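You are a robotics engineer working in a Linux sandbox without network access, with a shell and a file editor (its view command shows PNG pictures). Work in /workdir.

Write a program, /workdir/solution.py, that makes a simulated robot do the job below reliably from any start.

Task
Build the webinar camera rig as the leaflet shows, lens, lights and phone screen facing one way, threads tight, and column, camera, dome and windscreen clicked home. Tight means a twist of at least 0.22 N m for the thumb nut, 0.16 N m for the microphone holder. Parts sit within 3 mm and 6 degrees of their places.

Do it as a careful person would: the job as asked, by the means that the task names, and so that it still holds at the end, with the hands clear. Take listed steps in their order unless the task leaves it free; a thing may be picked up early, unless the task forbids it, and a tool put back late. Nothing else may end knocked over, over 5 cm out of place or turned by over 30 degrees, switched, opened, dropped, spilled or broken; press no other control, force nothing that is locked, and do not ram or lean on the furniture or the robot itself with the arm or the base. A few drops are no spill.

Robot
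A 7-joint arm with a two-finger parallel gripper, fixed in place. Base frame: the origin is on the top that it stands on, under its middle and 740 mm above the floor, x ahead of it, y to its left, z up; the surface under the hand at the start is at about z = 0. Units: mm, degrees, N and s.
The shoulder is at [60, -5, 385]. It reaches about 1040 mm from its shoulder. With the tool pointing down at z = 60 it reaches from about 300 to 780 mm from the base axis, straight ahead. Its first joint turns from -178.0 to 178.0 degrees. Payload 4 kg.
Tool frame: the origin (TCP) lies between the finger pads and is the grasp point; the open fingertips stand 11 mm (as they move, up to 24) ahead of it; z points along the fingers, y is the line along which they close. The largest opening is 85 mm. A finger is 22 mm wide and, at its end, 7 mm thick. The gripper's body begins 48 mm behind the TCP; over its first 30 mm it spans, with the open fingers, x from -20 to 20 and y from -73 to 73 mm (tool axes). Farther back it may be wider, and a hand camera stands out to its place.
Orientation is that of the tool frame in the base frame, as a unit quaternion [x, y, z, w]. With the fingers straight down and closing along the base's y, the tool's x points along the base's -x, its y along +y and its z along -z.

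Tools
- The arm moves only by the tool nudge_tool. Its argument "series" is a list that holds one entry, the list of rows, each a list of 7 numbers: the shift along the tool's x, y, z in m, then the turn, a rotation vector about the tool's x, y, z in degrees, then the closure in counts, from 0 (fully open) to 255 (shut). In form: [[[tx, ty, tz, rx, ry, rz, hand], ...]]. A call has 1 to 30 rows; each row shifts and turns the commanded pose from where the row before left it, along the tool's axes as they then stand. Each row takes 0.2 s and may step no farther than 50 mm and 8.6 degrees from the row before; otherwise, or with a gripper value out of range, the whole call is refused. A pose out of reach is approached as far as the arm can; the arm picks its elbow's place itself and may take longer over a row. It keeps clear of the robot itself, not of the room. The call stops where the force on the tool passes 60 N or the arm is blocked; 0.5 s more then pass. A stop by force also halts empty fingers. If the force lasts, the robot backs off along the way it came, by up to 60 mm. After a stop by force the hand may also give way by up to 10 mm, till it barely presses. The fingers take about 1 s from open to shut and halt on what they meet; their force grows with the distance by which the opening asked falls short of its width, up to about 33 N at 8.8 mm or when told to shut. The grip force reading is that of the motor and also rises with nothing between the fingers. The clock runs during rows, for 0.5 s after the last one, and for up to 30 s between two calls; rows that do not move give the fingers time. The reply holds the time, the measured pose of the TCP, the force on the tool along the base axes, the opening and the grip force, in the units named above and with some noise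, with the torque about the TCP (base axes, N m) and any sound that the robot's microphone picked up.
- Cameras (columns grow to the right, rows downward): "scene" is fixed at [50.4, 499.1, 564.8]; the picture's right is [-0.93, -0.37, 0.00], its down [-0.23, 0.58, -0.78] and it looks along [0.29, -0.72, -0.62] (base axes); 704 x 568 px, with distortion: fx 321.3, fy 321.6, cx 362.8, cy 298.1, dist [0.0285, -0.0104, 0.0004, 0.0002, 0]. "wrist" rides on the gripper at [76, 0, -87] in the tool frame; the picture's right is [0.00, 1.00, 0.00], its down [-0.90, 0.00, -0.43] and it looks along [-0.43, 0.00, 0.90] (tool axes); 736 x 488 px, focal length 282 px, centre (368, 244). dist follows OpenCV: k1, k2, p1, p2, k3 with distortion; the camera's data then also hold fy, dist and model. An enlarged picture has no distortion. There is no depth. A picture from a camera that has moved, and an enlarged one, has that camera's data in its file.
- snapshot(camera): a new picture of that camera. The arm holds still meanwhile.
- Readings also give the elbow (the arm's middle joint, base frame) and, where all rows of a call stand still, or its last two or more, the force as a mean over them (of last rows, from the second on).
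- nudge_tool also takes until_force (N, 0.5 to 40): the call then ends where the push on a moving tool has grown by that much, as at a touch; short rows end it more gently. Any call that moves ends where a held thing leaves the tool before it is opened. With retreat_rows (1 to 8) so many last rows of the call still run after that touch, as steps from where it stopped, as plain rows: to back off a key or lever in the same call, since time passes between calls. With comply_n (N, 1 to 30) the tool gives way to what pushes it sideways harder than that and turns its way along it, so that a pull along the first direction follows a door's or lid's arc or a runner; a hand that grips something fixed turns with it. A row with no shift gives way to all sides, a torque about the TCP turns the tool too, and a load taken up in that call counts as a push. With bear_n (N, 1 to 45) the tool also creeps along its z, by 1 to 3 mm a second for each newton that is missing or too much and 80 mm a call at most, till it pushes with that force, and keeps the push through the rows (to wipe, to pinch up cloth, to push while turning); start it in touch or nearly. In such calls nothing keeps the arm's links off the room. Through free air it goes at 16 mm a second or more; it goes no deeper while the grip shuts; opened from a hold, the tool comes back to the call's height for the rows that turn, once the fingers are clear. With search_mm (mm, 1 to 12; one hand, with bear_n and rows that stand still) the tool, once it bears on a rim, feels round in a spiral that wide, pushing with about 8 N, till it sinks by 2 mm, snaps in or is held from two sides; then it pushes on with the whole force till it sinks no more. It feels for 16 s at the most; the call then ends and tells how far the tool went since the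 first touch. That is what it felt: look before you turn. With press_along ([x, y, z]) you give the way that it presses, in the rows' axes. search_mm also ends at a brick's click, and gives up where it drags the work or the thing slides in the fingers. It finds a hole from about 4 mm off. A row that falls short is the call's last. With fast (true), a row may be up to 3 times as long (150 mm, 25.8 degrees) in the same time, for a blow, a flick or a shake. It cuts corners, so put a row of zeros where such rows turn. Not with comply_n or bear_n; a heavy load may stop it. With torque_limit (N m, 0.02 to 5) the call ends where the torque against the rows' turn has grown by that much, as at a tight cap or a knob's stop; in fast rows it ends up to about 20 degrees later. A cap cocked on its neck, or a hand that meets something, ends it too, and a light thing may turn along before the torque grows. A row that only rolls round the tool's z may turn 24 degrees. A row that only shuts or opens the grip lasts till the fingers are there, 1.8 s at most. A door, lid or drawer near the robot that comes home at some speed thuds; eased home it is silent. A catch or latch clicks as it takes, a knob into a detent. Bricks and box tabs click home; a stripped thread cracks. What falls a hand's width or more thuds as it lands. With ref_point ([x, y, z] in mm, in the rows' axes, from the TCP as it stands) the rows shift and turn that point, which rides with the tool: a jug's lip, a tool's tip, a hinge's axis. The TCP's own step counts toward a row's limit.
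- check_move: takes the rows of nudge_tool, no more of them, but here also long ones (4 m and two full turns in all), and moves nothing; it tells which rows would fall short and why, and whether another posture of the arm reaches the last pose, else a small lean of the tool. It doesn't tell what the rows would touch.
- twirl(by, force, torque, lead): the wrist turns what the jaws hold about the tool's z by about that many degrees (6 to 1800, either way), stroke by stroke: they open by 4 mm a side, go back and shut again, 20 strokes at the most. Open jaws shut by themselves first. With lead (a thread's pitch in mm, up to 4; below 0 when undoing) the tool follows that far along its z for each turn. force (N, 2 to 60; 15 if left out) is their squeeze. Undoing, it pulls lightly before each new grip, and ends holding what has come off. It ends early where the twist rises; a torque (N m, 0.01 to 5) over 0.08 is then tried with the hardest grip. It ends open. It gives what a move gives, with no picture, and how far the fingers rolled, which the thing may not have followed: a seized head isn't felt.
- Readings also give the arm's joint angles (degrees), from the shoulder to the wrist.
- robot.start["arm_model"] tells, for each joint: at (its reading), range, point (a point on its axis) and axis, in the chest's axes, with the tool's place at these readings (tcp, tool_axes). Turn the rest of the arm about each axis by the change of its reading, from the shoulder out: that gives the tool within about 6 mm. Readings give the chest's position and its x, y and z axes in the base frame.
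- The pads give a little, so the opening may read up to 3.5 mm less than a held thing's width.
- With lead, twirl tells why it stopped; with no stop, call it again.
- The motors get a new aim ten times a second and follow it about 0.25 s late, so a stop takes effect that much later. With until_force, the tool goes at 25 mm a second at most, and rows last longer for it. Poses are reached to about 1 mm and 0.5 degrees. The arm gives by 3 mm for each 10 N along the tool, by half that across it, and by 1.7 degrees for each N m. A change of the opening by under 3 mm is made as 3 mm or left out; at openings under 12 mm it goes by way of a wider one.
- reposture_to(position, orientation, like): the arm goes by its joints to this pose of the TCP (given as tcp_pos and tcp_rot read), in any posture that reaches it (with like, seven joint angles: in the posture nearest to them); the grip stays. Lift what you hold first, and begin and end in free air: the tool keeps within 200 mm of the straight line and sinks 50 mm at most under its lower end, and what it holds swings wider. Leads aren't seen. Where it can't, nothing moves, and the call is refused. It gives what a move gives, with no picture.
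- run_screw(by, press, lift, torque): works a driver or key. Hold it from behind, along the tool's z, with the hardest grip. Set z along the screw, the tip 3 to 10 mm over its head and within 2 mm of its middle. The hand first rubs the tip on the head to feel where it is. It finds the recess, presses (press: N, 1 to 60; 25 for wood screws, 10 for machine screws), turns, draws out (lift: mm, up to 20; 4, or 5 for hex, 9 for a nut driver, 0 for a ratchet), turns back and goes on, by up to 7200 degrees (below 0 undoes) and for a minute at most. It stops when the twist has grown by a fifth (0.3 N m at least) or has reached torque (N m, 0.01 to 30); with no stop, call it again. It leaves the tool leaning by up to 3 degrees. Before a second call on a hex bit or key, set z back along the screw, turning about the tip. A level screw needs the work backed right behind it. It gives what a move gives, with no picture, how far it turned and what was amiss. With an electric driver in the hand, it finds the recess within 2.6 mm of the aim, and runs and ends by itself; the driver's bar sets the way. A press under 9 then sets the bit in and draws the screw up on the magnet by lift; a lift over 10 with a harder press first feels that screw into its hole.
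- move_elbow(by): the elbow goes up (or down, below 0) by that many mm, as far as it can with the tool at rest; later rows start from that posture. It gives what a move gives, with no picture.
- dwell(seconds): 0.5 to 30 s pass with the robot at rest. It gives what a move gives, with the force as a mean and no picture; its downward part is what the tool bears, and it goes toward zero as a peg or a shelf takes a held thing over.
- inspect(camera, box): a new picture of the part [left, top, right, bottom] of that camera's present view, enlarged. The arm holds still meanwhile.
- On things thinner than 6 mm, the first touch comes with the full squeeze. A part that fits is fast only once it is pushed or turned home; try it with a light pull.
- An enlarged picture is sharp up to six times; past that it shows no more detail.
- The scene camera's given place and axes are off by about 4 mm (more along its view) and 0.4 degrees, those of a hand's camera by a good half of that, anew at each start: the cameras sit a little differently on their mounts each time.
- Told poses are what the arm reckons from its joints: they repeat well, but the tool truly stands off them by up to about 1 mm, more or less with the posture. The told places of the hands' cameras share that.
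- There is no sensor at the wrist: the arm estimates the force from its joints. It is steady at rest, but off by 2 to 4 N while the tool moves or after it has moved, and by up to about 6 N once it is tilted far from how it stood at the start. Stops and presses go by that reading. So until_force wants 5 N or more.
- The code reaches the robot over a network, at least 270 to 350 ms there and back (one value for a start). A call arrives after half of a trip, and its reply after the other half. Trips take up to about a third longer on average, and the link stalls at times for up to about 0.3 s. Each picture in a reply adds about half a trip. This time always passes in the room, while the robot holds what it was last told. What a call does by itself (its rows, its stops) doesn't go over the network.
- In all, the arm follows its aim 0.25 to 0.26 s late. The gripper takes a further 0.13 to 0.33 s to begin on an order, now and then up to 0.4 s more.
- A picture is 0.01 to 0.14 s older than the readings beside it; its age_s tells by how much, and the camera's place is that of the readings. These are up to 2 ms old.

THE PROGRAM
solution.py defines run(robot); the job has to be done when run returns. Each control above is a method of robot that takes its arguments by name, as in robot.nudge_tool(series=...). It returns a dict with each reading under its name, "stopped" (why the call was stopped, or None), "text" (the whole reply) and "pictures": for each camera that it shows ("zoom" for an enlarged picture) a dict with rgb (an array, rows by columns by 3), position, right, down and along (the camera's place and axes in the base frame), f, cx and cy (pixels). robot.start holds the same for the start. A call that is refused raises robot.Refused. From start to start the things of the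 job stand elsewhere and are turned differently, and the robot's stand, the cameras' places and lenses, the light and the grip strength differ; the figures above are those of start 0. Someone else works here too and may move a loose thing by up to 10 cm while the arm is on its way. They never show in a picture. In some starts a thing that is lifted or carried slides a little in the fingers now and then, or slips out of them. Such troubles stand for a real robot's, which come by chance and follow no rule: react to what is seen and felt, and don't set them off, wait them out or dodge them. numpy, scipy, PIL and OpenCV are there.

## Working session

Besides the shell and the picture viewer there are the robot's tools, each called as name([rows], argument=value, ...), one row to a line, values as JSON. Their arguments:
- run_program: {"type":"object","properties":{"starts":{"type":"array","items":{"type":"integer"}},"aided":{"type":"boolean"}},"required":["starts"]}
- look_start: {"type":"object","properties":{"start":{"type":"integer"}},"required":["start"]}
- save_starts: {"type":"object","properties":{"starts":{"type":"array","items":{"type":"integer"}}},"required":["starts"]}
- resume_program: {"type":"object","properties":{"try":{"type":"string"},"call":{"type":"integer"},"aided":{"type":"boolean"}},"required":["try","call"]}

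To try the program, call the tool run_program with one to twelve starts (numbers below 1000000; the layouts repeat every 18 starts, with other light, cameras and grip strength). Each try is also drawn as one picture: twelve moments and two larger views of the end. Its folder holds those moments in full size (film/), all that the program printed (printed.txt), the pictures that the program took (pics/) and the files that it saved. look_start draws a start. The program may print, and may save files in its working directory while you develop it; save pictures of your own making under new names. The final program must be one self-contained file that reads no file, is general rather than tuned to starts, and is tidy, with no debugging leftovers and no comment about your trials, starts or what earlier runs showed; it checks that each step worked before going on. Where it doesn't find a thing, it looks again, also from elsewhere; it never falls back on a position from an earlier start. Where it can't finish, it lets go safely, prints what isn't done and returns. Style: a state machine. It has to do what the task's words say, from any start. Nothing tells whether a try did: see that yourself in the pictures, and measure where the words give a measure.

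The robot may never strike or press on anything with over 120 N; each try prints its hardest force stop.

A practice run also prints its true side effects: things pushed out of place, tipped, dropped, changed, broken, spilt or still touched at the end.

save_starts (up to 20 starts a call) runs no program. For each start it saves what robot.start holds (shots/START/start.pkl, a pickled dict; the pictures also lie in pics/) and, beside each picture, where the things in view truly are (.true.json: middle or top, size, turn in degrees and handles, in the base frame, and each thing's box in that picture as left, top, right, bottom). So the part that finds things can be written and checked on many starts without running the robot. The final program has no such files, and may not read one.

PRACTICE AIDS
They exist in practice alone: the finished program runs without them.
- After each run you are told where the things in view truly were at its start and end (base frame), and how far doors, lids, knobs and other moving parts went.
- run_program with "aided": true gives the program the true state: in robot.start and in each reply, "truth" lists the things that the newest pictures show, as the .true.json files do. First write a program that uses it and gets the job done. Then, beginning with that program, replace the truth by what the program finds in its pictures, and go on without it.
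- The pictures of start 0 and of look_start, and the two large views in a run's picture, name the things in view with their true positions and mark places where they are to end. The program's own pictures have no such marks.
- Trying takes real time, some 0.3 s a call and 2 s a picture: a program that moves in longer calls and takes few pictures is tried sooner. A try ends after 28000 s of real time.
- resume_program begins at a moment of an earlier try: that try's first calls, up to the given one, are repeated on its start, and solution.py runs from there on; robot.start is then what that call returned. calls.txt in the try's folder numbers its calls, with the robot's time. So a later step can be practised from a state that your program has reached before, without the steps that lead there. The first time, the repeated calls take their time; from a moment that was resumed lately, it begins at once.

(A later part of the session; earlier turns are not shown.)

```bash
cd /workdir; cat src/g_*.py src/h_*.py src/i_*.py
```

```text
# -------------------------------------------------------------- kinematics

def about_z(a):
    c, s, o = np.cos(a), np.sin(a), np.zeros_like(a)
    return np.stack([c, -s, o, s, c, o, o, o, o + 1], -1).reshape(a.shape + (3, 3))


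def about_y(a):
    c, s, o = np.cos(a), np.sin(a), np.zeros_like(a)
    return np.stack([c, o, s, o, o + 1, o, -s, o, c], -1).reshape(a.shape + (3, 3))


def wrapped(a):
    return (a + 180) % 360 - 180


class Kinematics:
    """The arm as a shoulder, an elbow and a wrist; joint angles in degrees."""

    SWIVELS = np.array([0, -15, 15, -30, 30, -50, 50])

    def __init__(self, start):
        model = start["arm_model"]
        self.limits = np.array(model["range"], float)
        self.points = np.array(model["point"], float) + start["chest position"]
        self.axes = unit(np.array(model["axis"], float))
        self.tool = pose(Rotation.from_matrix(np.transpose(model["tool_axes"])).as_matrix(),
                         np.add(model["tcp"], start["chest position"]))
        self.tool, self.points, self.axes = self.forward(-np.array(model["at"]))
        self.shoulder = np.r_[self.points[0, :2], self.points[1, 2]]
        heights = np.r_[self.points[[1, 3, 5], 2], self.tool[2, 3]]
        self.upper, self.fore, self.hand = np.diff(heights)

    def forward(self, q):
        """The tool's pose, and a point on each joint's axis with that axis."""
        turns = Rotation.from_rotvec(self.axes * np.asarray(q)[:, None], degrees=True).as_matrix()
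        rot, pos, points, axes = np.eye(3), np.zeros(3), [], []
        for point, axis, step in zip(self.points, self.axes, turns):
            points.append(rot @ point + pos)
            axes.append(rot @ axis)
            pos = pos + rot @ (point - step @ point)
            rot = rot @ step
        return pose(rot, pos) @ self.tool, np.array(points), np.array(axes)

    def postures(self, tools):
        """For each tool pose, joint angles at several elbow places and both wrist bends, with their costs."""
        wrist = tools[:, :3, 3] - self.hand * tools[:, :3, 2] - self.shoulder
        span = np.linalg.norm(wrist, axis=1)[:, None, None]
        line = unit(wrist)[:, None]
        foot = (self.upper ** 2 - self.fore ** 2 + span ** 2) / (2 * span)
        up = unit(Z - line[..., 2:] * line)
        swivel = np.radians(self.SWIVELS)[:, None]
        elbow = foot * line + np.sqrt(np.maximum(self.upper ** 2 - foot ** 2, 0)) * (
            np.cos(swivel) * up + np.sin(swivel) * np.cross(line, up))
        q1, q2 = np.arctan2(elbow[..., 1], elbow[..., 0]), np.radians(angle(elbow, Z))
        rot = about_z(q1) @ about_y(q2)
        fore = np.einsum("nmji,nmj->nmi", rot, unit(wrist[:, None] - elbow))
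        q3, q4 = -np.arctan2(fore[..., 1], fore[..., 0]), np.radians(angle(fore, Z))
        rest = np.swapaxes(rot @ about_z(-q3) @ about_y(q4), -1, -2) @ (tools[:, None, :3, :3] @ self.tool[:3, :3].T)
        q = np.degrees(np.stack([q1, q2, q3, q4, -np.arctan2(rest[..., 1, 2], rest[..., 0, 2]),
                                 np.radians(angle(rest[..., 2], Z)), -np.arctan2(rest[..., 2, 1], -rest[..., 2, 0])], -1))
        q = np.concatenate([q, wrapped(q * [1, 1, 1, 1, 1, -1, 1] + [0, 0, 0, 0, 180, 0, 180])], 1)
        cost = self.strain(q) + np.tile(np.square(self.SWIVELS / 50), 2)
        return q, np.where(span[:, 0] < self.upper + self.fore - 3, cost, np.inf)

    def strain(self, q):
        """How awkward a posture is: near a stop, stretched out, or with the wrist straight or bent back."""
        room = np.minimum(q - self.limits[:, 0], self.limits[:, 1] - q)
        cost = np.sum(np.square(np.maximum(1 - room / [20, 15, 20, 30, 25, 14, 25], 0)), -1) * 3
        cost += 3 * np.square(np.maximum(1 - np.abs(q[..., 5]) / 25, 0)) + 1.5 * (q[..., 5] < 0)
        return np.where(room.min(-1) > 2, cost, np.inf)

    def follow(self, q, tools):
        """The joint angles that the arm goes through along a path, moving least; None if it can't."""
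        path = []
        for goal in tools:
            for _ in range(8):
                now, points, axes = self.forward(q)
                error = np.r_[(goal[:3, 3] - now[:3, 3]) / 300,
                              Rotation.from_matrix(goal[:3, :3] @ now[:3, :3].T).as_rotvec()]
                if np.abs(error).max() < 0.002:
                    break
                J = np.hstack([np.cross(axes, now[:3, 3] - points) / 300, axes]).T
                q = q + np.clip(np.degrees(J.T @ np.linalg.solve(J @ J.T + 1e-4 * np.eye(6), error)), -20, 20)
            else:
                return None
            if not np.isfinite(self.strain(q)):
                return None
            path.append(q)


# -------------------------------------------------------------- clearances

STAND = Shape(Box((-95, 125), (-135, 220), (0, 112), "robot"), rod(36, 112, 900, "robot").at(-55, 170),
              rod(50, 112, 330, "robot").at(60, 0), gap=14, skin_gap=14)
MAT_RIM = gather(MAT.pieces[0].edges(3))[0]
MAT_RIM = MAT_RIM[MAT_RIM[:, 2] == BOARD_TOP]


@functools.lru_cache(200)
def hand_boxes(narrow, wide, sweep=0.0, padding=0.0):
    """The room that the hand takes at all openings in a range and on its way in, as middles and half sizes."""
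    low = np.array([[box.low for box in finger_boxes(o) + BODY_BOXES] for o in (narrow, wide)]).min(0)
    high = np.array([[box.high for box in finger_boxes(o) + BODY_BOXES] for o in (narrow, wide)]).max(0)
    extra = padding * (high[:, 2:] < fingertip(wide) - 20)
    low, high = low - extra - sweep * Z, high + extra
    return (low + high) / 2, (high - low) / 2


def box_gaps(points, boxes):
    middles, halves = boxes
    return np.max(np.abs(points[:, None] - middles) - halves, -1)


class Room:
    """What stands in the arm's way: the desk, the board and clouds of points on all else."""

    def __init__(self, board, things):
        self.to_board = inverse(board)
        clouds = [apply(T, shape.cloud) for shape, T in things]
        self.fixed = np.vstack(clouds) if clouds else np.zeros((0, 3))
        self.cloud = np.vstack([self.fixed, STAND.cloud, apply(board, MAT_RIM)])
        self.tall = self.fixed[self.fixed[:, 2] > 70][::3]

    def ground(self, points, border=0.0):
        local = apply(self.to_board, points)
        return BOARD_TOP * np.all(np.abs(local[..., :2]) < BOARD_HALF + border, -1)

    def room_gap(self, points, border=6.0):
        """How far points stay above the ground and within the space that belongs to the job."""
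        local = apply(self.to_board, points)
        sideways = np.minimum(JOB_HALF_WIDTH - np.abs(local[..., 0]), JOB_BACK - local[..., 1])
        return np.minimum(points[..., 2] - self.ground(points, border), sideways).min(-1, initial=999)

    def near(self, points, margin):
        low, high = points.min(0) - margin, points.max(0) + margin
        cloud = self.cloud[self.cloud[:, 2] > low[2]]
        return cloud[np.all((cloud > low) & (cloud < high), 1)]

    def hand_gaps(self, tools, boxes):
        """The hand's height over the ground, for many tool poses at once."""
        return self.room_gap(apply(tools, (boxes[0][:, None] + boxes[1][:, None] * CORNERS).reshape(-1, 3)), 1)

    def hand_gap(self, tool, boxes, enough=20):
        corners = apply(tool, (boxes[0][:, None] + boxes[1][:, None] * CORNERS).reshape(-1, 3))
        local = apply(inverse(tool), self.near(corners, enough))
        local = local[(local[:, 2] < 25 + enough) & ((np.abs(local[:, 0]) < 20 + enough) | (local[:, 2] < enough - 83))]
        return min(box_gaps(local, boxes).min(initial=enough), enough)

    def thing_gap(self, shape, T, enough=20):
        corners = apply(T, shape.box())
        local = apply(inverse(T), self.near(corners, enough))
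        local = local[np.all((local > shape.low - enough) & (local < shape.high + enough), 1)]
        return min(shape.distance(local).min(initial=enough), enough)

    def arm_gap(self, joints):
        """How far the upper arm and the forearm stay from things; joints as Kinematics.forward gives them."""
        gap = self.room_gap(joints[[3, 5]]) - 55
        for a, b in ((joints[1], joints[3]), (joints[3], joints[5])):
            share = np.clip((self.tall - a) @ (b - a) / ((b - a) @ (b - a)), 0, 1)
            gap = min(gap, np.linalg.norm(self.tall - a - share[:, None] * (b - a), axis=1).min(initial=999) - 55)
        return gap


# ------------------------------------------------------------------ motion

class Trouble(Exception):
    """A step didn't go as it should."""


def densify(waypoints, mm=25.0, degrees=7.0):
    path = []
    for A, B in zip(waypoints, waypoints[1:]):
        count = int(max(np.linalg.norm(B[:3, 3] - A[:3, 3]) / mm, turn_between(A, B) / degrees)) + 1
        path.extend(blend(A, B, np.arange(1, count + 1) / count))


def closure_for(opening):
    return int(np.clip(round(255 * (1 - opening / FULL_OPENING)), 0, 255))


class Arm:
    """The robot's controls, in poses of the base frame."""

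    def __init__(self, robot):
        self.robot, self.kin, self.mount = robot, Kinematics(robot.start), Mount()
        self.closure, self.load, self.sounds = 0, None, set()
        self.entered = False
        self.note(robot.start)

    def note(self, reply):
        self.reply = reply
        self.tool = pose(Rotation.from_quat(reply["tcp_rot"]).as_matrix(), reply["tcp_pos"])
        self.q = np.array(reply["joint angles"], float)
        self.opening, self.force = reply["opening"], np.array(reply["ft_force"], float)
        return reply

    def call(self, control, **arguments):
        try:
            reply = getattr(self.robot, control)(**arguments)
        except self.robot.Refused as refusal:
            raise Trouble(f"{control} was refused: {refusal}") from None
        self.sounds.update(re.findall(r"\w+", " ".join(re.findall(r"heard: (.*)", reply["text"]))))
        if "tcp_pos" in reply:
            self.note(reply)
        if self.load and "left the tool" in (reply.get("stopped") or ""):
            raise Trouble("the part has left the fingers")
        return reply

    def glide(self, path, **options):
        """Moves through the poses, one row each; ends early at a stop."""
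        rows, before = [], self.tool
        for T in path:
            step = inverse(before) @ T
            rows.append([*(step[:3, 3] / 1000).tolist(),
                         *Rotation.from_matrix(step[:3, :3]).as_rotvec(degrees=True).tolist(), self.closure])
            before = T
        for first in range(0, len(rows), 30):
            if self.call("nudge_tool", series=[rows[first:first + 30]], **options)["stopped"]:
                break
        return self.reply

    def straight(self, *goals, mm=25.0, **options):
        return self.glide(densify([self.tool, *goals], mm), **options)

    def settle(self, goal, mm=0.3, degrees=0.35, tries=3):
        for _ in range(tries):
            if np.linalg.norm(goal[:3, 3] - self.tool[:3, 3]) < mm and turn_between(goal, self.tool) < degrees:
                break
            self.straight(goal)

    def grip(self, opening):
        self.closure = closure_for(opening)
        return self.glide([self.tool])

    def enter(self, tool):
        """Goes the last stretch to a pose among things, feeling its way at the end."""
        self.entered = True
        self.straight(tool @ shift(z=-22))
        self.straight(tool, until_force=9)

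    def leave(self):
        self.straight(self.tool @ shift(z=-STAND_OFF), mm=15)
        self.entered = False

    def twirl(self, torque):
        """Screws down what is between the fingers; gives the reason why that stopped, if any."""
        stop = self.call("twirl", by=1800, force=20, torque=torque, lead=THREAD_PITCH)["stopped"]
        self.closure = closure_for(self.opening)
        return stop or ""

    def bear(self, newtons, rows=8, **options):
        """Presses straight down."""
        return self.glide([self.tool] * rows, bear_n=newtons, press_along=(-self.tool[2, :3]).tolist(), **options)

    def ease_off(self):
        """Takes the load off the tool, so that it doesn't spring forward when it lets go."""
        load = self.force[2]
        if load > 3:
            self.straight(moved(self.tool, 0.25 * (load - 2) * Z))

    def gaps(self, room, tools, postures):
        boxes = hand_boxes(round(self.opening), round(self.opening))
        gaps = room.hand_gaps(tools, boxes)
        for k, (tool, q) in enumerate(zip(tools, postures)):
            gaps[k] = min(gaps[k], room.hand_gap(tool, boxes), room.arm_gap(self.kin.forward(q)[1]))
            if self.load:
                shape, T = self.load[0], tool @ self.load[1]
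                gaps[k] = min(gaps[k], room.thing_gap(shape, T), room.room_gap(apply(T, shape.cloud[::3])))
        return gaps

    def is_clear(self, room, tools, postures):
        """Away from its two ends a path has to keep well off everything."""
        gaps = self.gaps(room, tools, postures)
        steps = np.linalg.norm(np.diff(tools[:, :2, 3], axis=0), axis=1) + 2 * turn_between(tools[1:], tools[:-1])
        way = np.r_[0, np.cumsum(steps)]
        needed = np.minimum(min(gaps[0], 3) - 1 + 0.12 * way, min(gaps[-1], 3) - 1 + 0.12 * (way[-1] - way))
        return bool(np.all(gaps >= np.minimum(needed, 15)))

    def raised(self, tool, height):
        """The pose, lifted to a height and drawn in as far as the arm's reach asks."""
        T = moved(tool, max(0, height - tool[2, 3]) * Z)
        wrist = T[:3, 3] - self.kin.hand * T[:3, 2] - self.kin.shoulder
        reach = max(self.kin.upper + self.kin.fore - 15, np.linalg.norm(wrist - T[:3, 3] + tool[:3, 3]))
        excess = np.linalg.norm(wrist[:2]) - np.sqrt(max(reach ** 2 - wrist[2] ** 2, 1))
        return moved(T, -max(excess, 0) * unit(wrist * (1, 1, 0)))

    def crossing(self, start, end, q_end):
        """A straight way between two poses on which the tool turns as it would going by the joints."""
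        count = int(max(np.abs(q_end - self.q).max() / 7, np.linalg.norm(end[:3, 3] - start[:3, 3]) / 40)) + 1
        shares = np.linspace(0, 1, count + 1)
        path = np.array([self.kin.forward(self.q + s * (q_end - self.q))[0] for s in shares])
        path[:, :3, :3] = blend(np.eye(4), end @ inverse(path[-1]), shares)[:, :3, :3] @ path[:, :3, :3]
        path[:, :3, 3] = start[:3, 3] + shares[:, None] * (end[:3, 3] - start[:3, 3])
        return list(path[1:])

    def ends(self, goal, then):
        """Postures at the goal from which the path `then` can be followed, the handiest first."""
        postures, costs = (a[0] for a in self.kin.postures(goal[None]))
        costs = costs + np.abs(postures - self.q).max(1) / 150
        found = []
        for k in np.argsort(costs)[:np.isfinite(costs).sum()]:
            path = self.kin.follow(postures[k], [goal, *then])
            if path is not None:
                found.append(path[0])
            if len(found) == 3:
                break
        return found

    def travel(self, goal, room, then=()):
        """Goes to a pose by the lowest clear way, if any, in a posture that also serves the path `then`."""
        ends = self.ends(goal, then)
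        lowest = min(self.tool[2, 3], goal[2, 3])
        heights = [lowest] + [h for h in range(70, 480, 40) if h > lowest + 15]
        for by_joints, q_end in itertools.product((False, True), ends):
            for height in heights:
                start, end = self.raised(self.tool, height), self.raised(goal, height)
                going = self.travel_by_joints if by_joints else self.travel_by_rows
                if going(start, end, goal, q_end, room, then):
                    if self.reply["stopped"] or np.linalg.norm(goal[:3, 3] - self.tool[:3, 3]) > 6:
                        raise Trouble(f"the arm fell short on its way ({self.reply['stopped']})")
                    return True
        return False

    def travel_by_rows(self, start, end, goal, q_end, room, then):
        waypoints = [self.tool, start, *self.crossing(start, end, q_end), goal]
        path = np.array([self.tool, *densify(waypoints)])
        postures = self.kin.follow(self.q, [*path, *then])
        if postures is None or np.abs(postures[:, 2]).max() > max(abs(self.q[2]), abs(q_end[2])) + 35:
            return False
        bend = np.abs(postures[:, 5])
        if bend.min() < min(10, bend[0] - 1, bend[-1] - 1) or not self.is_clear(room, path, postures):
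            return False
        rows = thinned(path, *((35, 7) if self.load else (48, 8.4)))
        self.glide([*rows, goal, goal])
        return True

    def travel_by_joints(self, start, end, goal, q_end, room, then):
        up, down = np.array([self.tool, *densify([self.tool, start])]), densify([end, goal])
        rising, falling = self.kin.follow(self.q, up), self.kin.follow(q_end, [*down[::-1], end])
        if rising is None or falling is None:
            return False
        count = int(np.abs(falling[-1] - rising[-1]).max() / 4) + 2
        between = np.linspace(rising[-1], falling[-1], count)
        tools = np.array([self.kin.forward(q)[0] for q in between])
        if tools[:, 2, 3].min() < min(start[2, 3], end[2, 3]) - 40 or not self.is_clear(
                room, np.concatenate([up, tools, down]), np.concatenate([rising, between, falling[-2::-1]])):
            return False
        if start[2, 3] > self.tool[2, 3] + 1:
            self.straight(start, mm=35)
        try:
            self.call("reposture_to", position=end[:3, 3].tolist(), like=falling[-1].tolist(),
                      orientation=Rotation.from_matrix(end[:3, :3]).as_quat().tolist())
        except Trouble:
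            return False
        if not self.reply["stopped"]:
            self.straight(goal, goal, goal, mm=35)
        return True

    def view_from(self, tool):
        """A view without a picture, to tell what the hand camera would see."""
        eye = tool @ EYE
        blank = dict(self.robot.start["pictures"]["wrist"], position=eye[:3, 3], right=eye[:3, 0], down=eye[:3, 1],
                     along=eye[:3, 2])
        return View(blank, tool, self.opening, self.mount)

    def photograph(self, points=None, tiles=1):
        """A picture; if points are given an enlarged one of these, joined from up to so many tiles."""
        if points is None:
            return View(self.call("snapshot", camera="wrist")["pictures"]["wrist"], self.tool, self.opening, self.mount)
        whole = self.view_from(self.tool)
        pixels = np.clip(whole.project(points)[0], 0, whole.size)
        low, high = pixels.min(0), pixels.max(0)
        grids = [np.array(g) for g in itertools.product((1, 2, 3), repeat=2) if g[0] * g[1] <= tiles]
        zooms = [min(6.0, *(whole.size * (0.92 * g + 0.08) / np.maximum(high - low, 1))) for g in grids]
        best = int(np.argmax([zoom - 0.05 * g.prod() for zoom, g in zip(zooms, grids)]))
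        grid, size = grids[best], np.minimum(np.ceil(whole.size / zooms[best]), whole.size)
        extent = np.minimum(size * (0.92 * grid + 0.08), whole.size)
        corner = np.clip((low + high - extent) / 2, 0, whole.size - extent)
        pictures = []
        for cell in itertools.product(*map(range, grid)):
            at = np.floor(corner + (extent - size) * cell / np.maximum(grid - 1, 1))
            reply = self.call("inspect", camera="wrist", box=[int(v) for v in (*at, *(at + size))])
            pictures.append(reply["pictures"]["zoom"])
        return View(joined(pictures), self.tool, self.opening, self.mount)


def thinned(path, mm, degrees):
    """The path after its first pose, in rows that are as long as is allowed."""
    steps = np.maximum(np.linalg.norm(np.diff(path[:, :3, 3], axis=0), axis=1) / mm,
                       turn_between(path[1:], path[:-1]) / degrees)
    way = np.r_[0, np.cumsum(steps + 1e-6)]
    rows = []
    for mark in np.linspace(0, way[-1], int(way[-1]) + 2)[1:]:
        k = min(np.searchsorted(way, mark), len(way) - 1)
        rows.append(blend(path[k - 1], path[k], [(mark - way[k - 1]) / (way[k] - way[k - 1])])[0])
    return rows


def joined(pictures):
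    """One picture from overlapping tiles, their exposures evened out."""
    if len(pictures) == 1:
        return pictures[0]
    centres = np.array([(p["cx"], p["cy"]) for p in pictures])
    height, width = pictures[0]["rgb"].shape[:2]
    size = tuple(int(v) for v in np.ptp(centres, axis=0) + (width, height))
    feather = np.minimum.outer(*(np.minimum(np.arange(n), np.arange(n)[::-1]) + 0.01 for n in (height, width)))
    total, weights = np.zeros((size[1], size[0], 3), np.float32), np.zeros(size[::-1], np.float32)
    for picture, centre in zip(pictures, centres):
        place = np.column_stack([np.eye(2), centres.max(0) - centre])
        tile = cv2.warpAffine(picture["rgb"].astype(np.float32), place, size, borderMode=cv2.BORDER_REPLICATE)
        weight = cv2.warpAffine(feather.astype(np.float32), place, size)
        both = (weight > 1) & (weights > 1)
        if both.any():
            tile *= np.median((total[both] / weights[both, None] + 1) / (tile[both] + 1), axis=0)
        total += tile * weight[..., None]
        weights += weight
    rgb = np.clip(total / np.maximum(weights, 1e-6)[..., None], 0, 255)
    return dict(pictures[0], rgb=rgb, cx=centres[:, 0].max(), cy=centres[:, 1].max())


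def downward_tools(arm, room, point):
    """Tool poses that point straight down at a point, the handiest first."""
    tools = pose(None, point) @ turn(Z, np.arange(0, 360, 15)) @ turn(Y, 180)
    postures, costs = arm.kin.postures(tools)
    costs = np.min(costs + np.abs(postures - arm.q).max(2) / 150, 1)
    boxes = hand_boxes(round(arm.opening), round(arm.opening), sweep=STAND_OFF)
    gaps = np.array([room.hand_gap(moved(tool, 4 * Z), boxes, 8) for tool in tools])
    costs += 6 * np.square(1 - gaps / 8)
    return tools[np.argsort(costs)[:min(np.isfinite(costs).sum(), 6)]]


def choose_vantage(arm, room, points, distance, earlier=(), steepest=50):
    """Tool poses from which the hand camera sees the points, and from another side than before."""
    target, rays = points.mean(0), sphere_points(260)
    rays = rays[angle(rays, -Z) < steepest]
    aim = unit(np.array([0, -0.3, 1]))
    eyes = np.array([turned_about(pose(None, target), target, swing(aim, ray)) for ray in rays])
    eyes = (eyes[:, None] @ turn(aim, np.arange(0, 360, 20)) @ pose(None, -distance * aim)).reshape(-1, 4, 4)
    tools = eyes @ inverse(EYE)
    postures, costs = arm.kin.postures(tools)
    costs = costs + np.abs(postures - arm.q).max(2) / 90 + turn_between(tools, arm.tool)[:, None] / 120
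    sight = unit(eyes[:, :3, 3] - target)
    cost = costs.min(1) + np.square(angle(sight, Z) / (45 if earlier else 22)) + np.square(angle(tools[:, :3, 2], -Z) / 70)
    for eye in earlier:
        cost += 8 * np.square(np.maximum(1 - angle(sight, eye - target) / 48, 0))
    blank = arm.view_from(inverse(EYE))
    pixels = blank.project(apply(inverse(eyes), (points[:, None] + points).reshape(-1, 3) / 2))[0]
    cost += 25 * (1 - np.mean(blank.in_frame(pixels) * sample(blank.free, pixels), 1))
    for k in np.argsort(cost)[:min(np.isfinite(cost).sum(), 200)]:
        clear_from = min(np.linalg.norm(points - target, axis=1).max() + 25, 0.9 * distance)
        line = target + np.linspace(clear_from, distance, 16)[:, None] * sight[k]
        if np.linalg.norm(room.near(line, 25)[::4, None] - line, axis=2).min(initial=99) < 16:
            continue
        if arm.gaps(room, tools[k:k + 1], postures[k, [costs[k].argmin()]])[0] >= 18:
            yield tools[k]
```

```bash
cd /workdir; cat src/j_*.py src/k_*.py
```

```text
# ----------------------------------------------------------- finding things

def tilts(*degrees):
    return [np.array([np.sin(a), 0, np.cos(a)]) for a in np.radians(degrees)]


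ANY_WAY_UP = [X, -X, Y, -Y, Z, -Z, *sphere_points(30)]
# For each kind: the paint that gives it away, and its directions that may point up when it lies about.
CLUES = {
    "holder": ("teal", tilts(0, 25, 90, 155, 180)), "column": (None, tilts(0, 86)),
    "crossbar": ("blue", [Z, -Z]), "washer": ("white", tilts(0, 25, 90)), "nut": ("orange", tilts(0, 25, 90)),
    "camera": ("black", ANY_WAY_UP), "dome": ("red", tilts(0, 70, 90, 110, 180)), "light": ("black", ANY_WAY_UP),
    "diffuser": ("cream", [Z, Y, X]), "cradle": ("green", ANY_WAY_UP), "microphone": (None, tilts(0, 70, 90, 105, 180)),
    "phone": (None, [Z, Y, -Y]), "windscreen": ("yellow", tilts(0, 25, 70, 90, 110, 180)),
}
COARSE_TO_FINE = [(4, 5), (4, 4), (2.5, 3), (2.5, 3), (2.5, 2), (1.5, 2), (1.5, 1.5), (1.5, 1)]
FINE = [(1.5, 2), (1.5, 1.5), (1.5, 1), (0.8, 1), (0.8, 0.7), (0.8, 0.5), (0.8, 0.3)]


class Relief:
    """A height map of the desk with the known things on it."""

    CELL, CORNER, SIZE = 2.0, np.array([-600, -300]), (300, 600)

    def __init__(self, board, things):
        self.to_board = inverse(board)
        heights = np.zeros(self.SIZE, np.float32)
        for shape, T in [(MAT, board), *things]:
            own = np.zeros_like(heights)
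            points = apply(self.to_board @ T, shape.cloud)
            cells = np.clip(((points[:, :2] - self.CORNER) / self.CELL).round().astype(int), 0, np.array(self.SIZE[::-1]) - 1)
            np.maximum.at(own, (cells[:, 1], cells[:, 0]), points[:, 2])
            span = int(shape.skin_gap / self.CELL) + 2 | 1
            heights = np.maximum(heights, cv2.morphologyEx(own, cv2.MORPH_CLOSE, np.ones((span, span))))
        self.low, self.high = cv2.erode(heights, np.ones((3, 3))), cv2.dilate(heights, np.ones((3, 3)))

    def under(self, points, heights):
        cells = (apply(self.to_board, points)[..., :2] - self.CORNER) / self.CELL
        return sample(heights, cells)

    def rest(self, shape, turns, spots, most):
        """Up to so many poses that are turned so, have their middles over the spots, and lie on what is there."""
        turns = moved(turns, -apply(turns, shape.middle[None])[:, 0] * (1, 1, 0))
        points = apply(turns, shape.edge[::len(shape.edge) // 40 + 1])
        random, found = np.random.default_rng(0), []
        for spot in spots * (1, 1, 0):
            pick = random.permutation(len(turns))[:most // len(spots) + 1]
            heights = np.max(self.under(points[pick] + spot, self.low) - points[pick, :, 2], 1)
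            found.append(moved(turns[pick], spot + heights[:, None] * Z))
        return np.concatenate(found)

    def misfit(self, shape, poses):
        """A penalty for poses that sink into what is there, or float over it."""
        points = apply(poses, shape.edge[::len(shape.edge) // 70 + 1])
        sunk = np.clip(self.under(points, self.low) - points[..., 2] - 1.5, 0, 10).mean(1)
        afloat = np.clip((points[..., 2] - self.under(points, self.high)).min(1) - 3, 0, 15)
        return 0.25 * sunk + 0.015 * afloat


def mat_grey(view, board, usual):
    """The mat's colour in a view, which tells its exposure and its cast."""
    pixels = np.dstack(np.meshgrid(*(np.arange(6, n, 12) for n in view.size))).reshape(-1, 2)
    pixels = pixels[view.free[pixels[:, 1], pixels[:, 0]] > 0]
    tones = np.log(cv2.blur(view.rgb, (5, 5))[pixels[:, 1], pixels[:, 0]] + 4.0)
    spots = np.abs(apply(inverse(board @ shift(0, 45)), view.on_plane(pixels, BOARD_TOP))[:, :2])
    on_mat = np.all(np.abs(apply(inverse(board), view.on_plane(pixels, BOARD_TOP))[:, :2]) < BOARD_HALF, 1)
    on_mat &= np.any(spots > (140, 90), 1)
    casts = tones - tones.mean(1, keepdims=True)
    if usual is not None:
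        on_mat &= np.linalg.norm(casts - usual, axis=1) < 0.08
    if on_mat.sum() < 150:
        return (USUAL_CAST if usual is None else usual) + np.percentile(tones.mean(1), 55)
    return np.median(casts[on_mat], 0) + np.percentile(tones[on_mat].mean(1), 60)


USUAL_CAST = np.array([0.13, 0.0, -0.13])


def votes_for(paint, points, evidence):
    """How much the views speak for the paint at each point."""
    votes = shown = 0
    for e in evidence:
        local = apply(inverse(e.view.camera), points)
        flat = (local[:, :2] / np.maximum(local[:, 2:], 1)).T[:, :, None].astype(np.float32)
        reads = np.hstack([[e.read((paint,), 4, part), e.read("open", 0, part)] for part in np.array_split(flat, 8, 1)])
        votes, shown = votes + (reads[0] * reads[1])[:, 0], shown + reads[1, :, 0]
    return votes / (shown + 0.7)


def search(kind, evidence, relief, spots, seeds=()):
    """The likeliest pose of a part that rests at one of the spots, and its score."""
    shape, (paint, ups) = SHAPES[kind], CLUES[kind]
    spots = np.column_stack([spots[:, :2], np.minimum(relief.under(spots[None], relief.low)[0], 24)])
    if paint:
        middles = spots + Z * np.clip(np.min(shape.high - shape.low) / 1.5, 0, 22)
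        votes = votes_for(paint, middles, evidence)
        if kind == "light":
            votes = np.maximum(votes, votes_for("lamp", middles, evidence) - 0.3)
        spots = spots[np.argsort(-votes)[:int(shape.radius ** 2 / (3 if paint == "black" else 12)) + 25]]
    turns = standings(ups, np.clip(700 / shape.radius, 9, 24), shape.round)
    poses = relief.rest(shape, turns, spots, 160000)
    poses = poses[np.argsort(-scores(shape, poses, evidence, 4, stride=3))[:12000]]
    rate, upright = rating(shape, evidence, relief), poses[:, 2, 2] > 0.95
    poses = np.concatenate([distinct(shape, group, rate(group, 4), count, 0.3 * shape.radius)
                            for group, count in ((poses[upright][:1000], 8), (poses[~upright][:4000], 28)) if len(group)])
    poses, merits = evolve(shape, poses, rate, COARSE_TO_FINE)
    poses = np.array([*distinct(shape, poses, merits, 8, 0.2 * shape.radius), *seeds])
    poses, merits = evolve(shape, poses, rate, FINE)
    return best_way_round(shape, poses[merits.argmax()], rate)


def rating(shape, evidence, relief):
    return lambda poses, blur: scores(shape, poses, evidence, blur) - relief.misfit(shape, poses) + 0.02 * poses[:, 2, 2]


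def best_way_round(shape, T, rate):
    """The best fit, and its score, among a pose and its half turns, which look much alike."""
    centre = pose(None, shape.skin.mean(0))
    flips = [T @ centre @ turn(axis, 180) @ inverse(centre) for axis in ([X] if shape.round else [X, Y, Z])]
    poses, merits = evolve(shape, np.array([T, *flips] * 2), rate, COARSE_TO_FINE[2:5] + FINE)
    return poses[merits.argmax()], merits.max()


def straightened(picture):
    """A picture of the fixed camera as a view without distortion."""
    if "dist" in picture:
        lens, plain = (np.array([[picture["f"], 0, picture["cx"] - 0.5], [0, fy, picture["cy"] - 0.5], [0, 0, 1]])
                       for fy in (picture["fy"], picture["f"]))
        picture = dict(picture, rgb=cv2.undistort(picture["rgb"], lens, np.array(picture["dist"], float), None, plain))
    return View(picture, None, None, Mount())


ON_THE_LEVEL = np.diag([1, 1, 0, 0, 0, 1.0])
LANDMARKS = [(SHAPES["crossbar"], HOMES["crossbar"][0]), (SHAPES["base"], BASE_ON_BOARD), (RACK, np.eye(4))]


def find_board(views, near=None):
    """The board's pose and its score, by the crossbar, the base, the mat and the rack on it."""
    def rate(boards, blur):
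        return sum(scores(shape, boards @ T, evidence, blur) for shape, T in [*LANDMARKS, (MAT, np.eye(4))])

    if near is not None:
        evidence = [Evidence(v, mat_grey(v, near, None), np.linalg.norm(v.eye - near[:3, 3])) for v in views]
        boards, merits = evolve(SHAPES["base"], np.array([near] * 4), rate, [(6, 9), (6, 6), *COARSE_TO_FINE], ON_THE_LEVEL)
        return boards[merits.argmax()], merits.max()
    evidence = [Evidence(v, USUAL_CAST + np.log(np.median(v.rgb) + 4), 600) for v in views]
    spots = np.array([(x, y, 25) for x in range(-900, 901, 10) for y in range(-900, 901, 10) if 200 < np.hypot(x, y) < 950])
    spots = spots[np.argsort(-votes_for("blue", spots, evidence))[:350]] - 5 * Z
    bars = (pose(None, spots)[:, None] @ turn(Z, np.arange(0, 360, 6))).reshape(-1, 4, 4)
    boards = bars @ inverse(HOMES["crossbar"][0])
    boards = boards[np.argsort(-scores(SHAPES["crossbar"], bars, evidence, 9, stride=3))[:3000]]
    boards = distinct(SHAPES["base"], boards, rate(boards, 9), 12, 40)
    boards, merits = evolve(SHAPES["base"], boards, rate, [(9, 9), (9, 7), (6, 6), (6, 4), (4, 4), (4, 3)], ON_THE_LEVEL)
    return boards[merits.argmax()], merits.max()


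def find_leaflet(evidence, middle, extent):
    """The leaflet's pose and its score; it stands within some mm of a pose of its lower edge."""
    shape, offsets = SHAPES["leaflet"], np.arange(-extent, extent + 1, 15)
    places = np.array([middle @ shift(x, y) for x in offsets for y in offsets])
    poses = (places[:, None] @ turn(Z, np.arange(-45, 46, 5)) @ LEAFLET_LEAN).reshape(-1, 4, 4)

    def rate(tried, blur):
        return scores(shape, tried, evidence, blur)

    poses = distinct(shape, poses, scores(shape, poses, evidence, 9, stride=2), 5, 30)
    poses, merits = evolve(shape, poses, rate, [(9, 10), (9, 7), (6, 6), (6, 4), (4, 4), (4, 3)], ON_THE_LEVEL)
    return poses[merits.argmax()], merits.max()


# ------------------------------------------------------- what is known so far

KIT = ["crossbar", "phone", "diffuser", "diffuser", "washer", "holder", "nut", "windscreen", "dome", "cradle",
       "camera", "light", "light", "column", "microphone"]
# Stretches of the desk in the board's frame: middle, half size, and the distance and number of looks they take.
ZONES = {"left": ((-290, 0), (200, 220), 480, 3), "middle": ((0, 0), (170, 220), 430, 2),
         "right": ((280, 0), (190, 220), 460, 3)}
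USUAL_SIDE = {"phone": "right", "diffuser": "right", "light": "right", "cradle": "right"}
LEAFLET_PLACE = shift(0, 215)
UNSEEN = [(Shape(Box(940, 440, (0, 100), "any"), gap=30, skin_gap=30), np.eye(4)),
          (Shape(Box(70, 12, (0, 145), "any")), HOMES["phone"][0]),
          (Shape(Box(560, (0, 30), (0, 300), "any"), gap=20, skin_gap=20), LEAFLET_PLACE @ shift(0, -15) @ LEAFLET_LEAN)]
LEAFLET_AND_RIM = Shape(Box(444, (0, 2), (-10, 318), "paper"), gap=100, skin_gap=100)
FOUND, SEEN = 0.3, 0.5  # the least score of a search, and the least agreement of a fit


class Thing:
    def __init__(self, kind):
        self.kind, self.pose, self.views, self.shunned = kind, None, [], collections.Counter()
        self.last_seen = None
        self.racked = self.clicked = self.tight = False

    @property
    def shape(self):
        return SHAPES[self.kind]

    @property
    def middle(self):
        return apply(self.pose, self.shape.middle)

    def frame(self, margin):
        return apply(self.pose, self.shape.box(margin))

    def doubt(self):
        """Has it looked at afresh before it is taken."""
        self.views, self.racked = [], False

    def shun(self, move):
        """Makes the way of taking it that went wrong less likely next time."""
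        self.shunned[move.index] += 5


class Bench:
    """Where the board and all things stand, and the ways of finding that out."""

    def __init__(self, arm):
        self.arm, self.board, self.cast = arm, None, None
        self.base, self.leaflet = Thing("base"), Thing("leaflet")
        self.parts, self.mistakes = [Thing(kind) for kind in KIT], []

    def standing(self, *but):
        things = [t for t in (self.base, self.leaflet, *self.parts) if t.pose is not None and t not in but]
        return [(RACK, self.board)] + [(t.shape, t.pose) for t in things]

    def room(self, *but):
        return Room(self.board, self.standing(*but))

    def relief(self, *but):
        return Relief(self.board, self.standing(self.leaflet, *but))

    def evidence(self, views, point):
        return [Evidence(v, mat_grey(v, self.board, self.cast), np.linalg.norm(v.eye - point)) for v in views]

    def go_and_look(self, room, points, distance, earlier=(), tiles=1):
        """A picture of the points from a side that is unlike the earlier ones."""
        for tool in itertools.islice(choose_vantage(self.arm, room, points, distance, [v.eye for v in earlier]), 6):
            if self.arm.travel(tool, room):
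                return self.arm.photograph(points, tiles)
        raise Trouble("no place to look from")

    def look_over(self, zone, room):
        middle, half, distance, count = ZONES[zone]
        points, views = apply(self.board, np.r_[middle, 25] + CORNERS * np.r_[half, 25] * (0.88, 0.88, 1)), []
        for _ in range(count):
            views.append(self.go_and_look(room, points, distance, views, tiles=2))
        return views

    def scene(self):
        return straightened(self.arm.call("snapshot", camera="scene")["pictures"]["scene"])

    def place_board(self):
        """Finds the board roughly, from where the hand is and if need be from around there."""
        arm, pictures = self.arm, self.arm.robot.start["pictures"]
        views, start = [straightened(pictures["scene"]), View(pictures["wrist"], arm.tool, arm.opening, arm.mount)], arm.tool
        for swivel in (25, -25, None):
            self.board, merit = find_board(views)
            if merit > 1.2:
                return
            if swivel:
                arm.straight(turn(Z, swivel) @ moved(start, 60 * Z))
                views = [self.scene(), arm.photograph()]
        raise Trouble("the board isn't to be seen")

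    def survey(self):
        self.place_board()
        arm, unseen = self.arm, Room(self.board, [(shape, self.board @ T) for shape, T in UNSEEN])
        order = sorted(ZONES, key=lambda z: ZONES[z][0][0], reverse=apply(inverse(self.board), arm.tool[:3, 3])[0] > 0)
        seen, wide = {}, []
        for zone in order:
            seen[zone] = self.look_over(zone, unseen)
            wide.append(self.scene())
            if zone == "middle":
                wide.append(self.go_and_look(unseen, apply(self.board @ LEAFLET_PLACE, CORNERS * (330, 90, 120) + (0, 50, 120)), 480))
        self.take_stock(seen, wide)

    def take_stock(self, seen, wide):
        views = sum(seen.values(), [])
        self.arm.mount.set(rough_mount(views))
        self.board = calibrate(views, find_board(views[::2], self.board)[0], LANDMARKS)
        greys = np.array([mat_grey(v, self.board, None) for v in views])
        self.cast = np.median(greys - greys.mean(1, keepdims=True), 0)
        self.base.pose = self.board @ BASE_ON_BOARD
        place = self.board @ LEAFLET_PLACE
        rough = find_leaflet(self.evidence(wide, place[:3, 3]), place, 150)[0]
        self.leaflet.pose = refine(self.leaflet.shape, rough, views + wide, (12, 8, 5, 3), leeway([15, 15, 4], [2, 2, 5]))
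        self.identify({side: seen[side] + seen["middle"] for side in ("left", "right")})

    def identify(self, seen):
        """Looks for every missing part in the views of the board's sides, on its usual side first."""
        evidence = {side: self.evidence(views, apply(self.board, (*ZONES[side][0], 20))) for side, views in seen.items()}
        for usual, thing, side in itertools.product((True, False), self.parts, seen):
            if thing.pose is None and usual == (USUAL_SIDE.get(thing.kind, "left") == side):
                xs = np.sign(ZONES[side][0][0]) * np.arange(-20, 520, 6)
                self.seek(thing, evidence[side], apply(self.board, list(itertools.product(xs, range(-220, 240, 6), [0]))))

    def explain(self, evidence, *but):
        for e in evidence:
            e.forget()
            for shape, T in [(MAT, self.board), (LEAFLET_AND_RIM, self.leaflet.pose), *self.standing(*but)]:
                e.explain(shape, T, filled=shape not in (MAT, self.base.shape))

    def seek(self, thing, evidence, spots):
        """Looks for a part where the kit keeps it, then on all the spots."""
        self.explain(evidence, thing)
        shape, taken = thing.shape, [t.middle for t in (self.base, *self.parts) if t.pose is not None]
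        homes = [T for T in self.board @ np.reshape(HOMES.get(thing.kind, []), (-1, 4, 4))
                 if np.linalg.norm(apply(T, shape.middle) - taken, axis=1).min() > 15]
        if thing.kind in RACKED and homes:
            merits = scores(shape, np.array(homes), evidence, 1.5)
            if merits.max() > FOUND:
                thing.pose, thing.merit, thing.racked = homes[merits.argmax()], merits.max(), True
                return
        behind = apply(inverse(self.leaflet.pose @ inverse(LEAFLET_LEAN)), spots)
        spots = spots[(np.abs(behind[:, 0]) > 210) | (behind[:, 1] < 0)]
        for kind, point in self.mistakes:
            if kind == thing.kind:
                spots = spots[np.linalg.norm((spots - point)[:, :2], axis=1) > 25]
        T, merit = search(thing.kind, evidence, self.relief(thing), spots, homes)
        thing.merit = merit
        for e in evidence:
            e.forget()
        if merit > FOUND:
            thing.pose = refine(shape, T, [e.view for e in evidence], (1.5, 1), leeway(1.5, 4))

    def score(self, thing, T, views):
        evidence = self.evidence(views, apply(T, thing.shape.middle))
        return scores(thing.shape, T[None], evidence, 1.2)[0]

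    def blockers(self, thing, *more):
        return [(t.shape, t.pose) for t in (self.base, *self.parts) if t is not thing and t.pose is not None
                and np.linalg.norm(t.middle - thing.middle) < 130 + t.shape.radius] + list(more)

    def examine(self, thing):
        """Looks at a loose part from two sides and fits it afresh; forgets its pose if it isn't there."""
        room, views = self.room(), []
        for _ in range(2):
            views.append(self.go_and_look(room, thing.frame(22), 190 + thing.shape.radius, views))
        evidence, relief = self.evidence(views, thing.middle), self.relief(thing)
        self.explain(evidence, thing)
        spots = thing.middle + np.array(list(itertools.product(range(-20, 21, 4), range(-20, 21, 4), [0])))
        T, thing.merit = search(thing.kind, evidence, relief, spots, [thing.pose])
        if thing.merit > FOUND:
            thing.pose, thing.views = T, views
            thing.pose = refine(thing.shape, T, views, (1.5, 1, 0.7), leeway(1.5, 4), blockers=self.blockers(thing))
        else:
            self.mistakes.append((thing.kind, thing.middle))
            thing.pose, thing.last_seen = None, thing.middle

    def confirm(self, thing, view):
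        """Whether a new view shows the part where it was; its pose gains from that view."""
        T = refine(thing.shape, thing.pose, [view], (3, 2, 1), leeway(1.5, 3), blockers=self.blockers(thing))
        thing.merit = self.score(thing, T, [view])
        if thing.merit < 0.6 * FOUND or np.linalg.norm(apply(T, thing.shape.middle) - thing.middle) > 4:
            return False
        thing.views = thing.views[-2:] + [view]
        thing.pose = refine(thing.shape, T, thing.views + [view], (1.5, 1, 0.7), leeway(1, 2), thing.pose, self.blockers(thing))
        return True

    def track(self, things, view, point, *blockers):
        """Shifts things that hang together to where a view shows them round a point."""
        group = Group([(t.shape, t.pose) for t in things], point, 60)
        change = refine(group, np.eye(4), [view], (2.5, 1.5, 1, 0.7), leeway([1, 1, 0.4], [0.15, 0.15, 0.3]), blockers=blockers)
        for thing in things:
            thing.pose = change @ thing.pose

    def look_at_seat(self, thing, seat, depth):
        """Fits a part that should be on its seat, or stuck on the way there; tells whether it is to be seen there."""
        views = [self.arm.photograph(thing.frame(12), tiles=2)]
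        starts = [seat, thing.pose] + [moved(seat, h * Z) for h in np.arange(4, depth + 3, 4)]
        for _ in range(2):
            views.append(self.go_and_look(self.room(), thing.frame(14), 170 + thing.shape.radius, views, tiles=2))
            T, merit = best_fit(thing.shape, starts, views, leeway([1.5, 1.5, 3], 3), self.blockers(thing), np.zeros(3), 0.02)
            thing.merit = merit
            if merit > SEEN:
                thing.pose, thing.views = T, views
                return True
        return False

    def settle(self, thing, seat):
        """Fits a seated part once more, now that its height is known."""
        thing.pose = refine(thing.shape, thing.pose, thing.views, (1, 0.7), leeway([0.7, 0.7, 0.15], [0.5, 0.5, 2]), seat,
                            self.blockers(thing), np.zeros(3))
        thing.doubt()

    def look_for(self, thing):
        """Looks for a missing part round the place where it was last known, or else all over the board."""
        room, near, thing.last_seen = self.room(), thing.last_seen, None
        if near is None:
            seen = {zone: self.look_over(zone, room) for zone in ZONES}
            self.mistakes = self.mistakes[-2:]
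            return self.identify({side: seen[side] + seen["middle"] for side in ("left", "right")})
        near, views = np.r_[near[:2], 20], []
        for _ in range(3):
            views.append(self.go_and_look(room, near + CORNERS * (120, 120, 20), 380, views, tiles=2))
        spots = near + np.array(list(itertools.product(range(-135, 136, 5), range(-135, 136, 5), [0])))
        self.seek(thing, self.evidence(views, near), spots)
```

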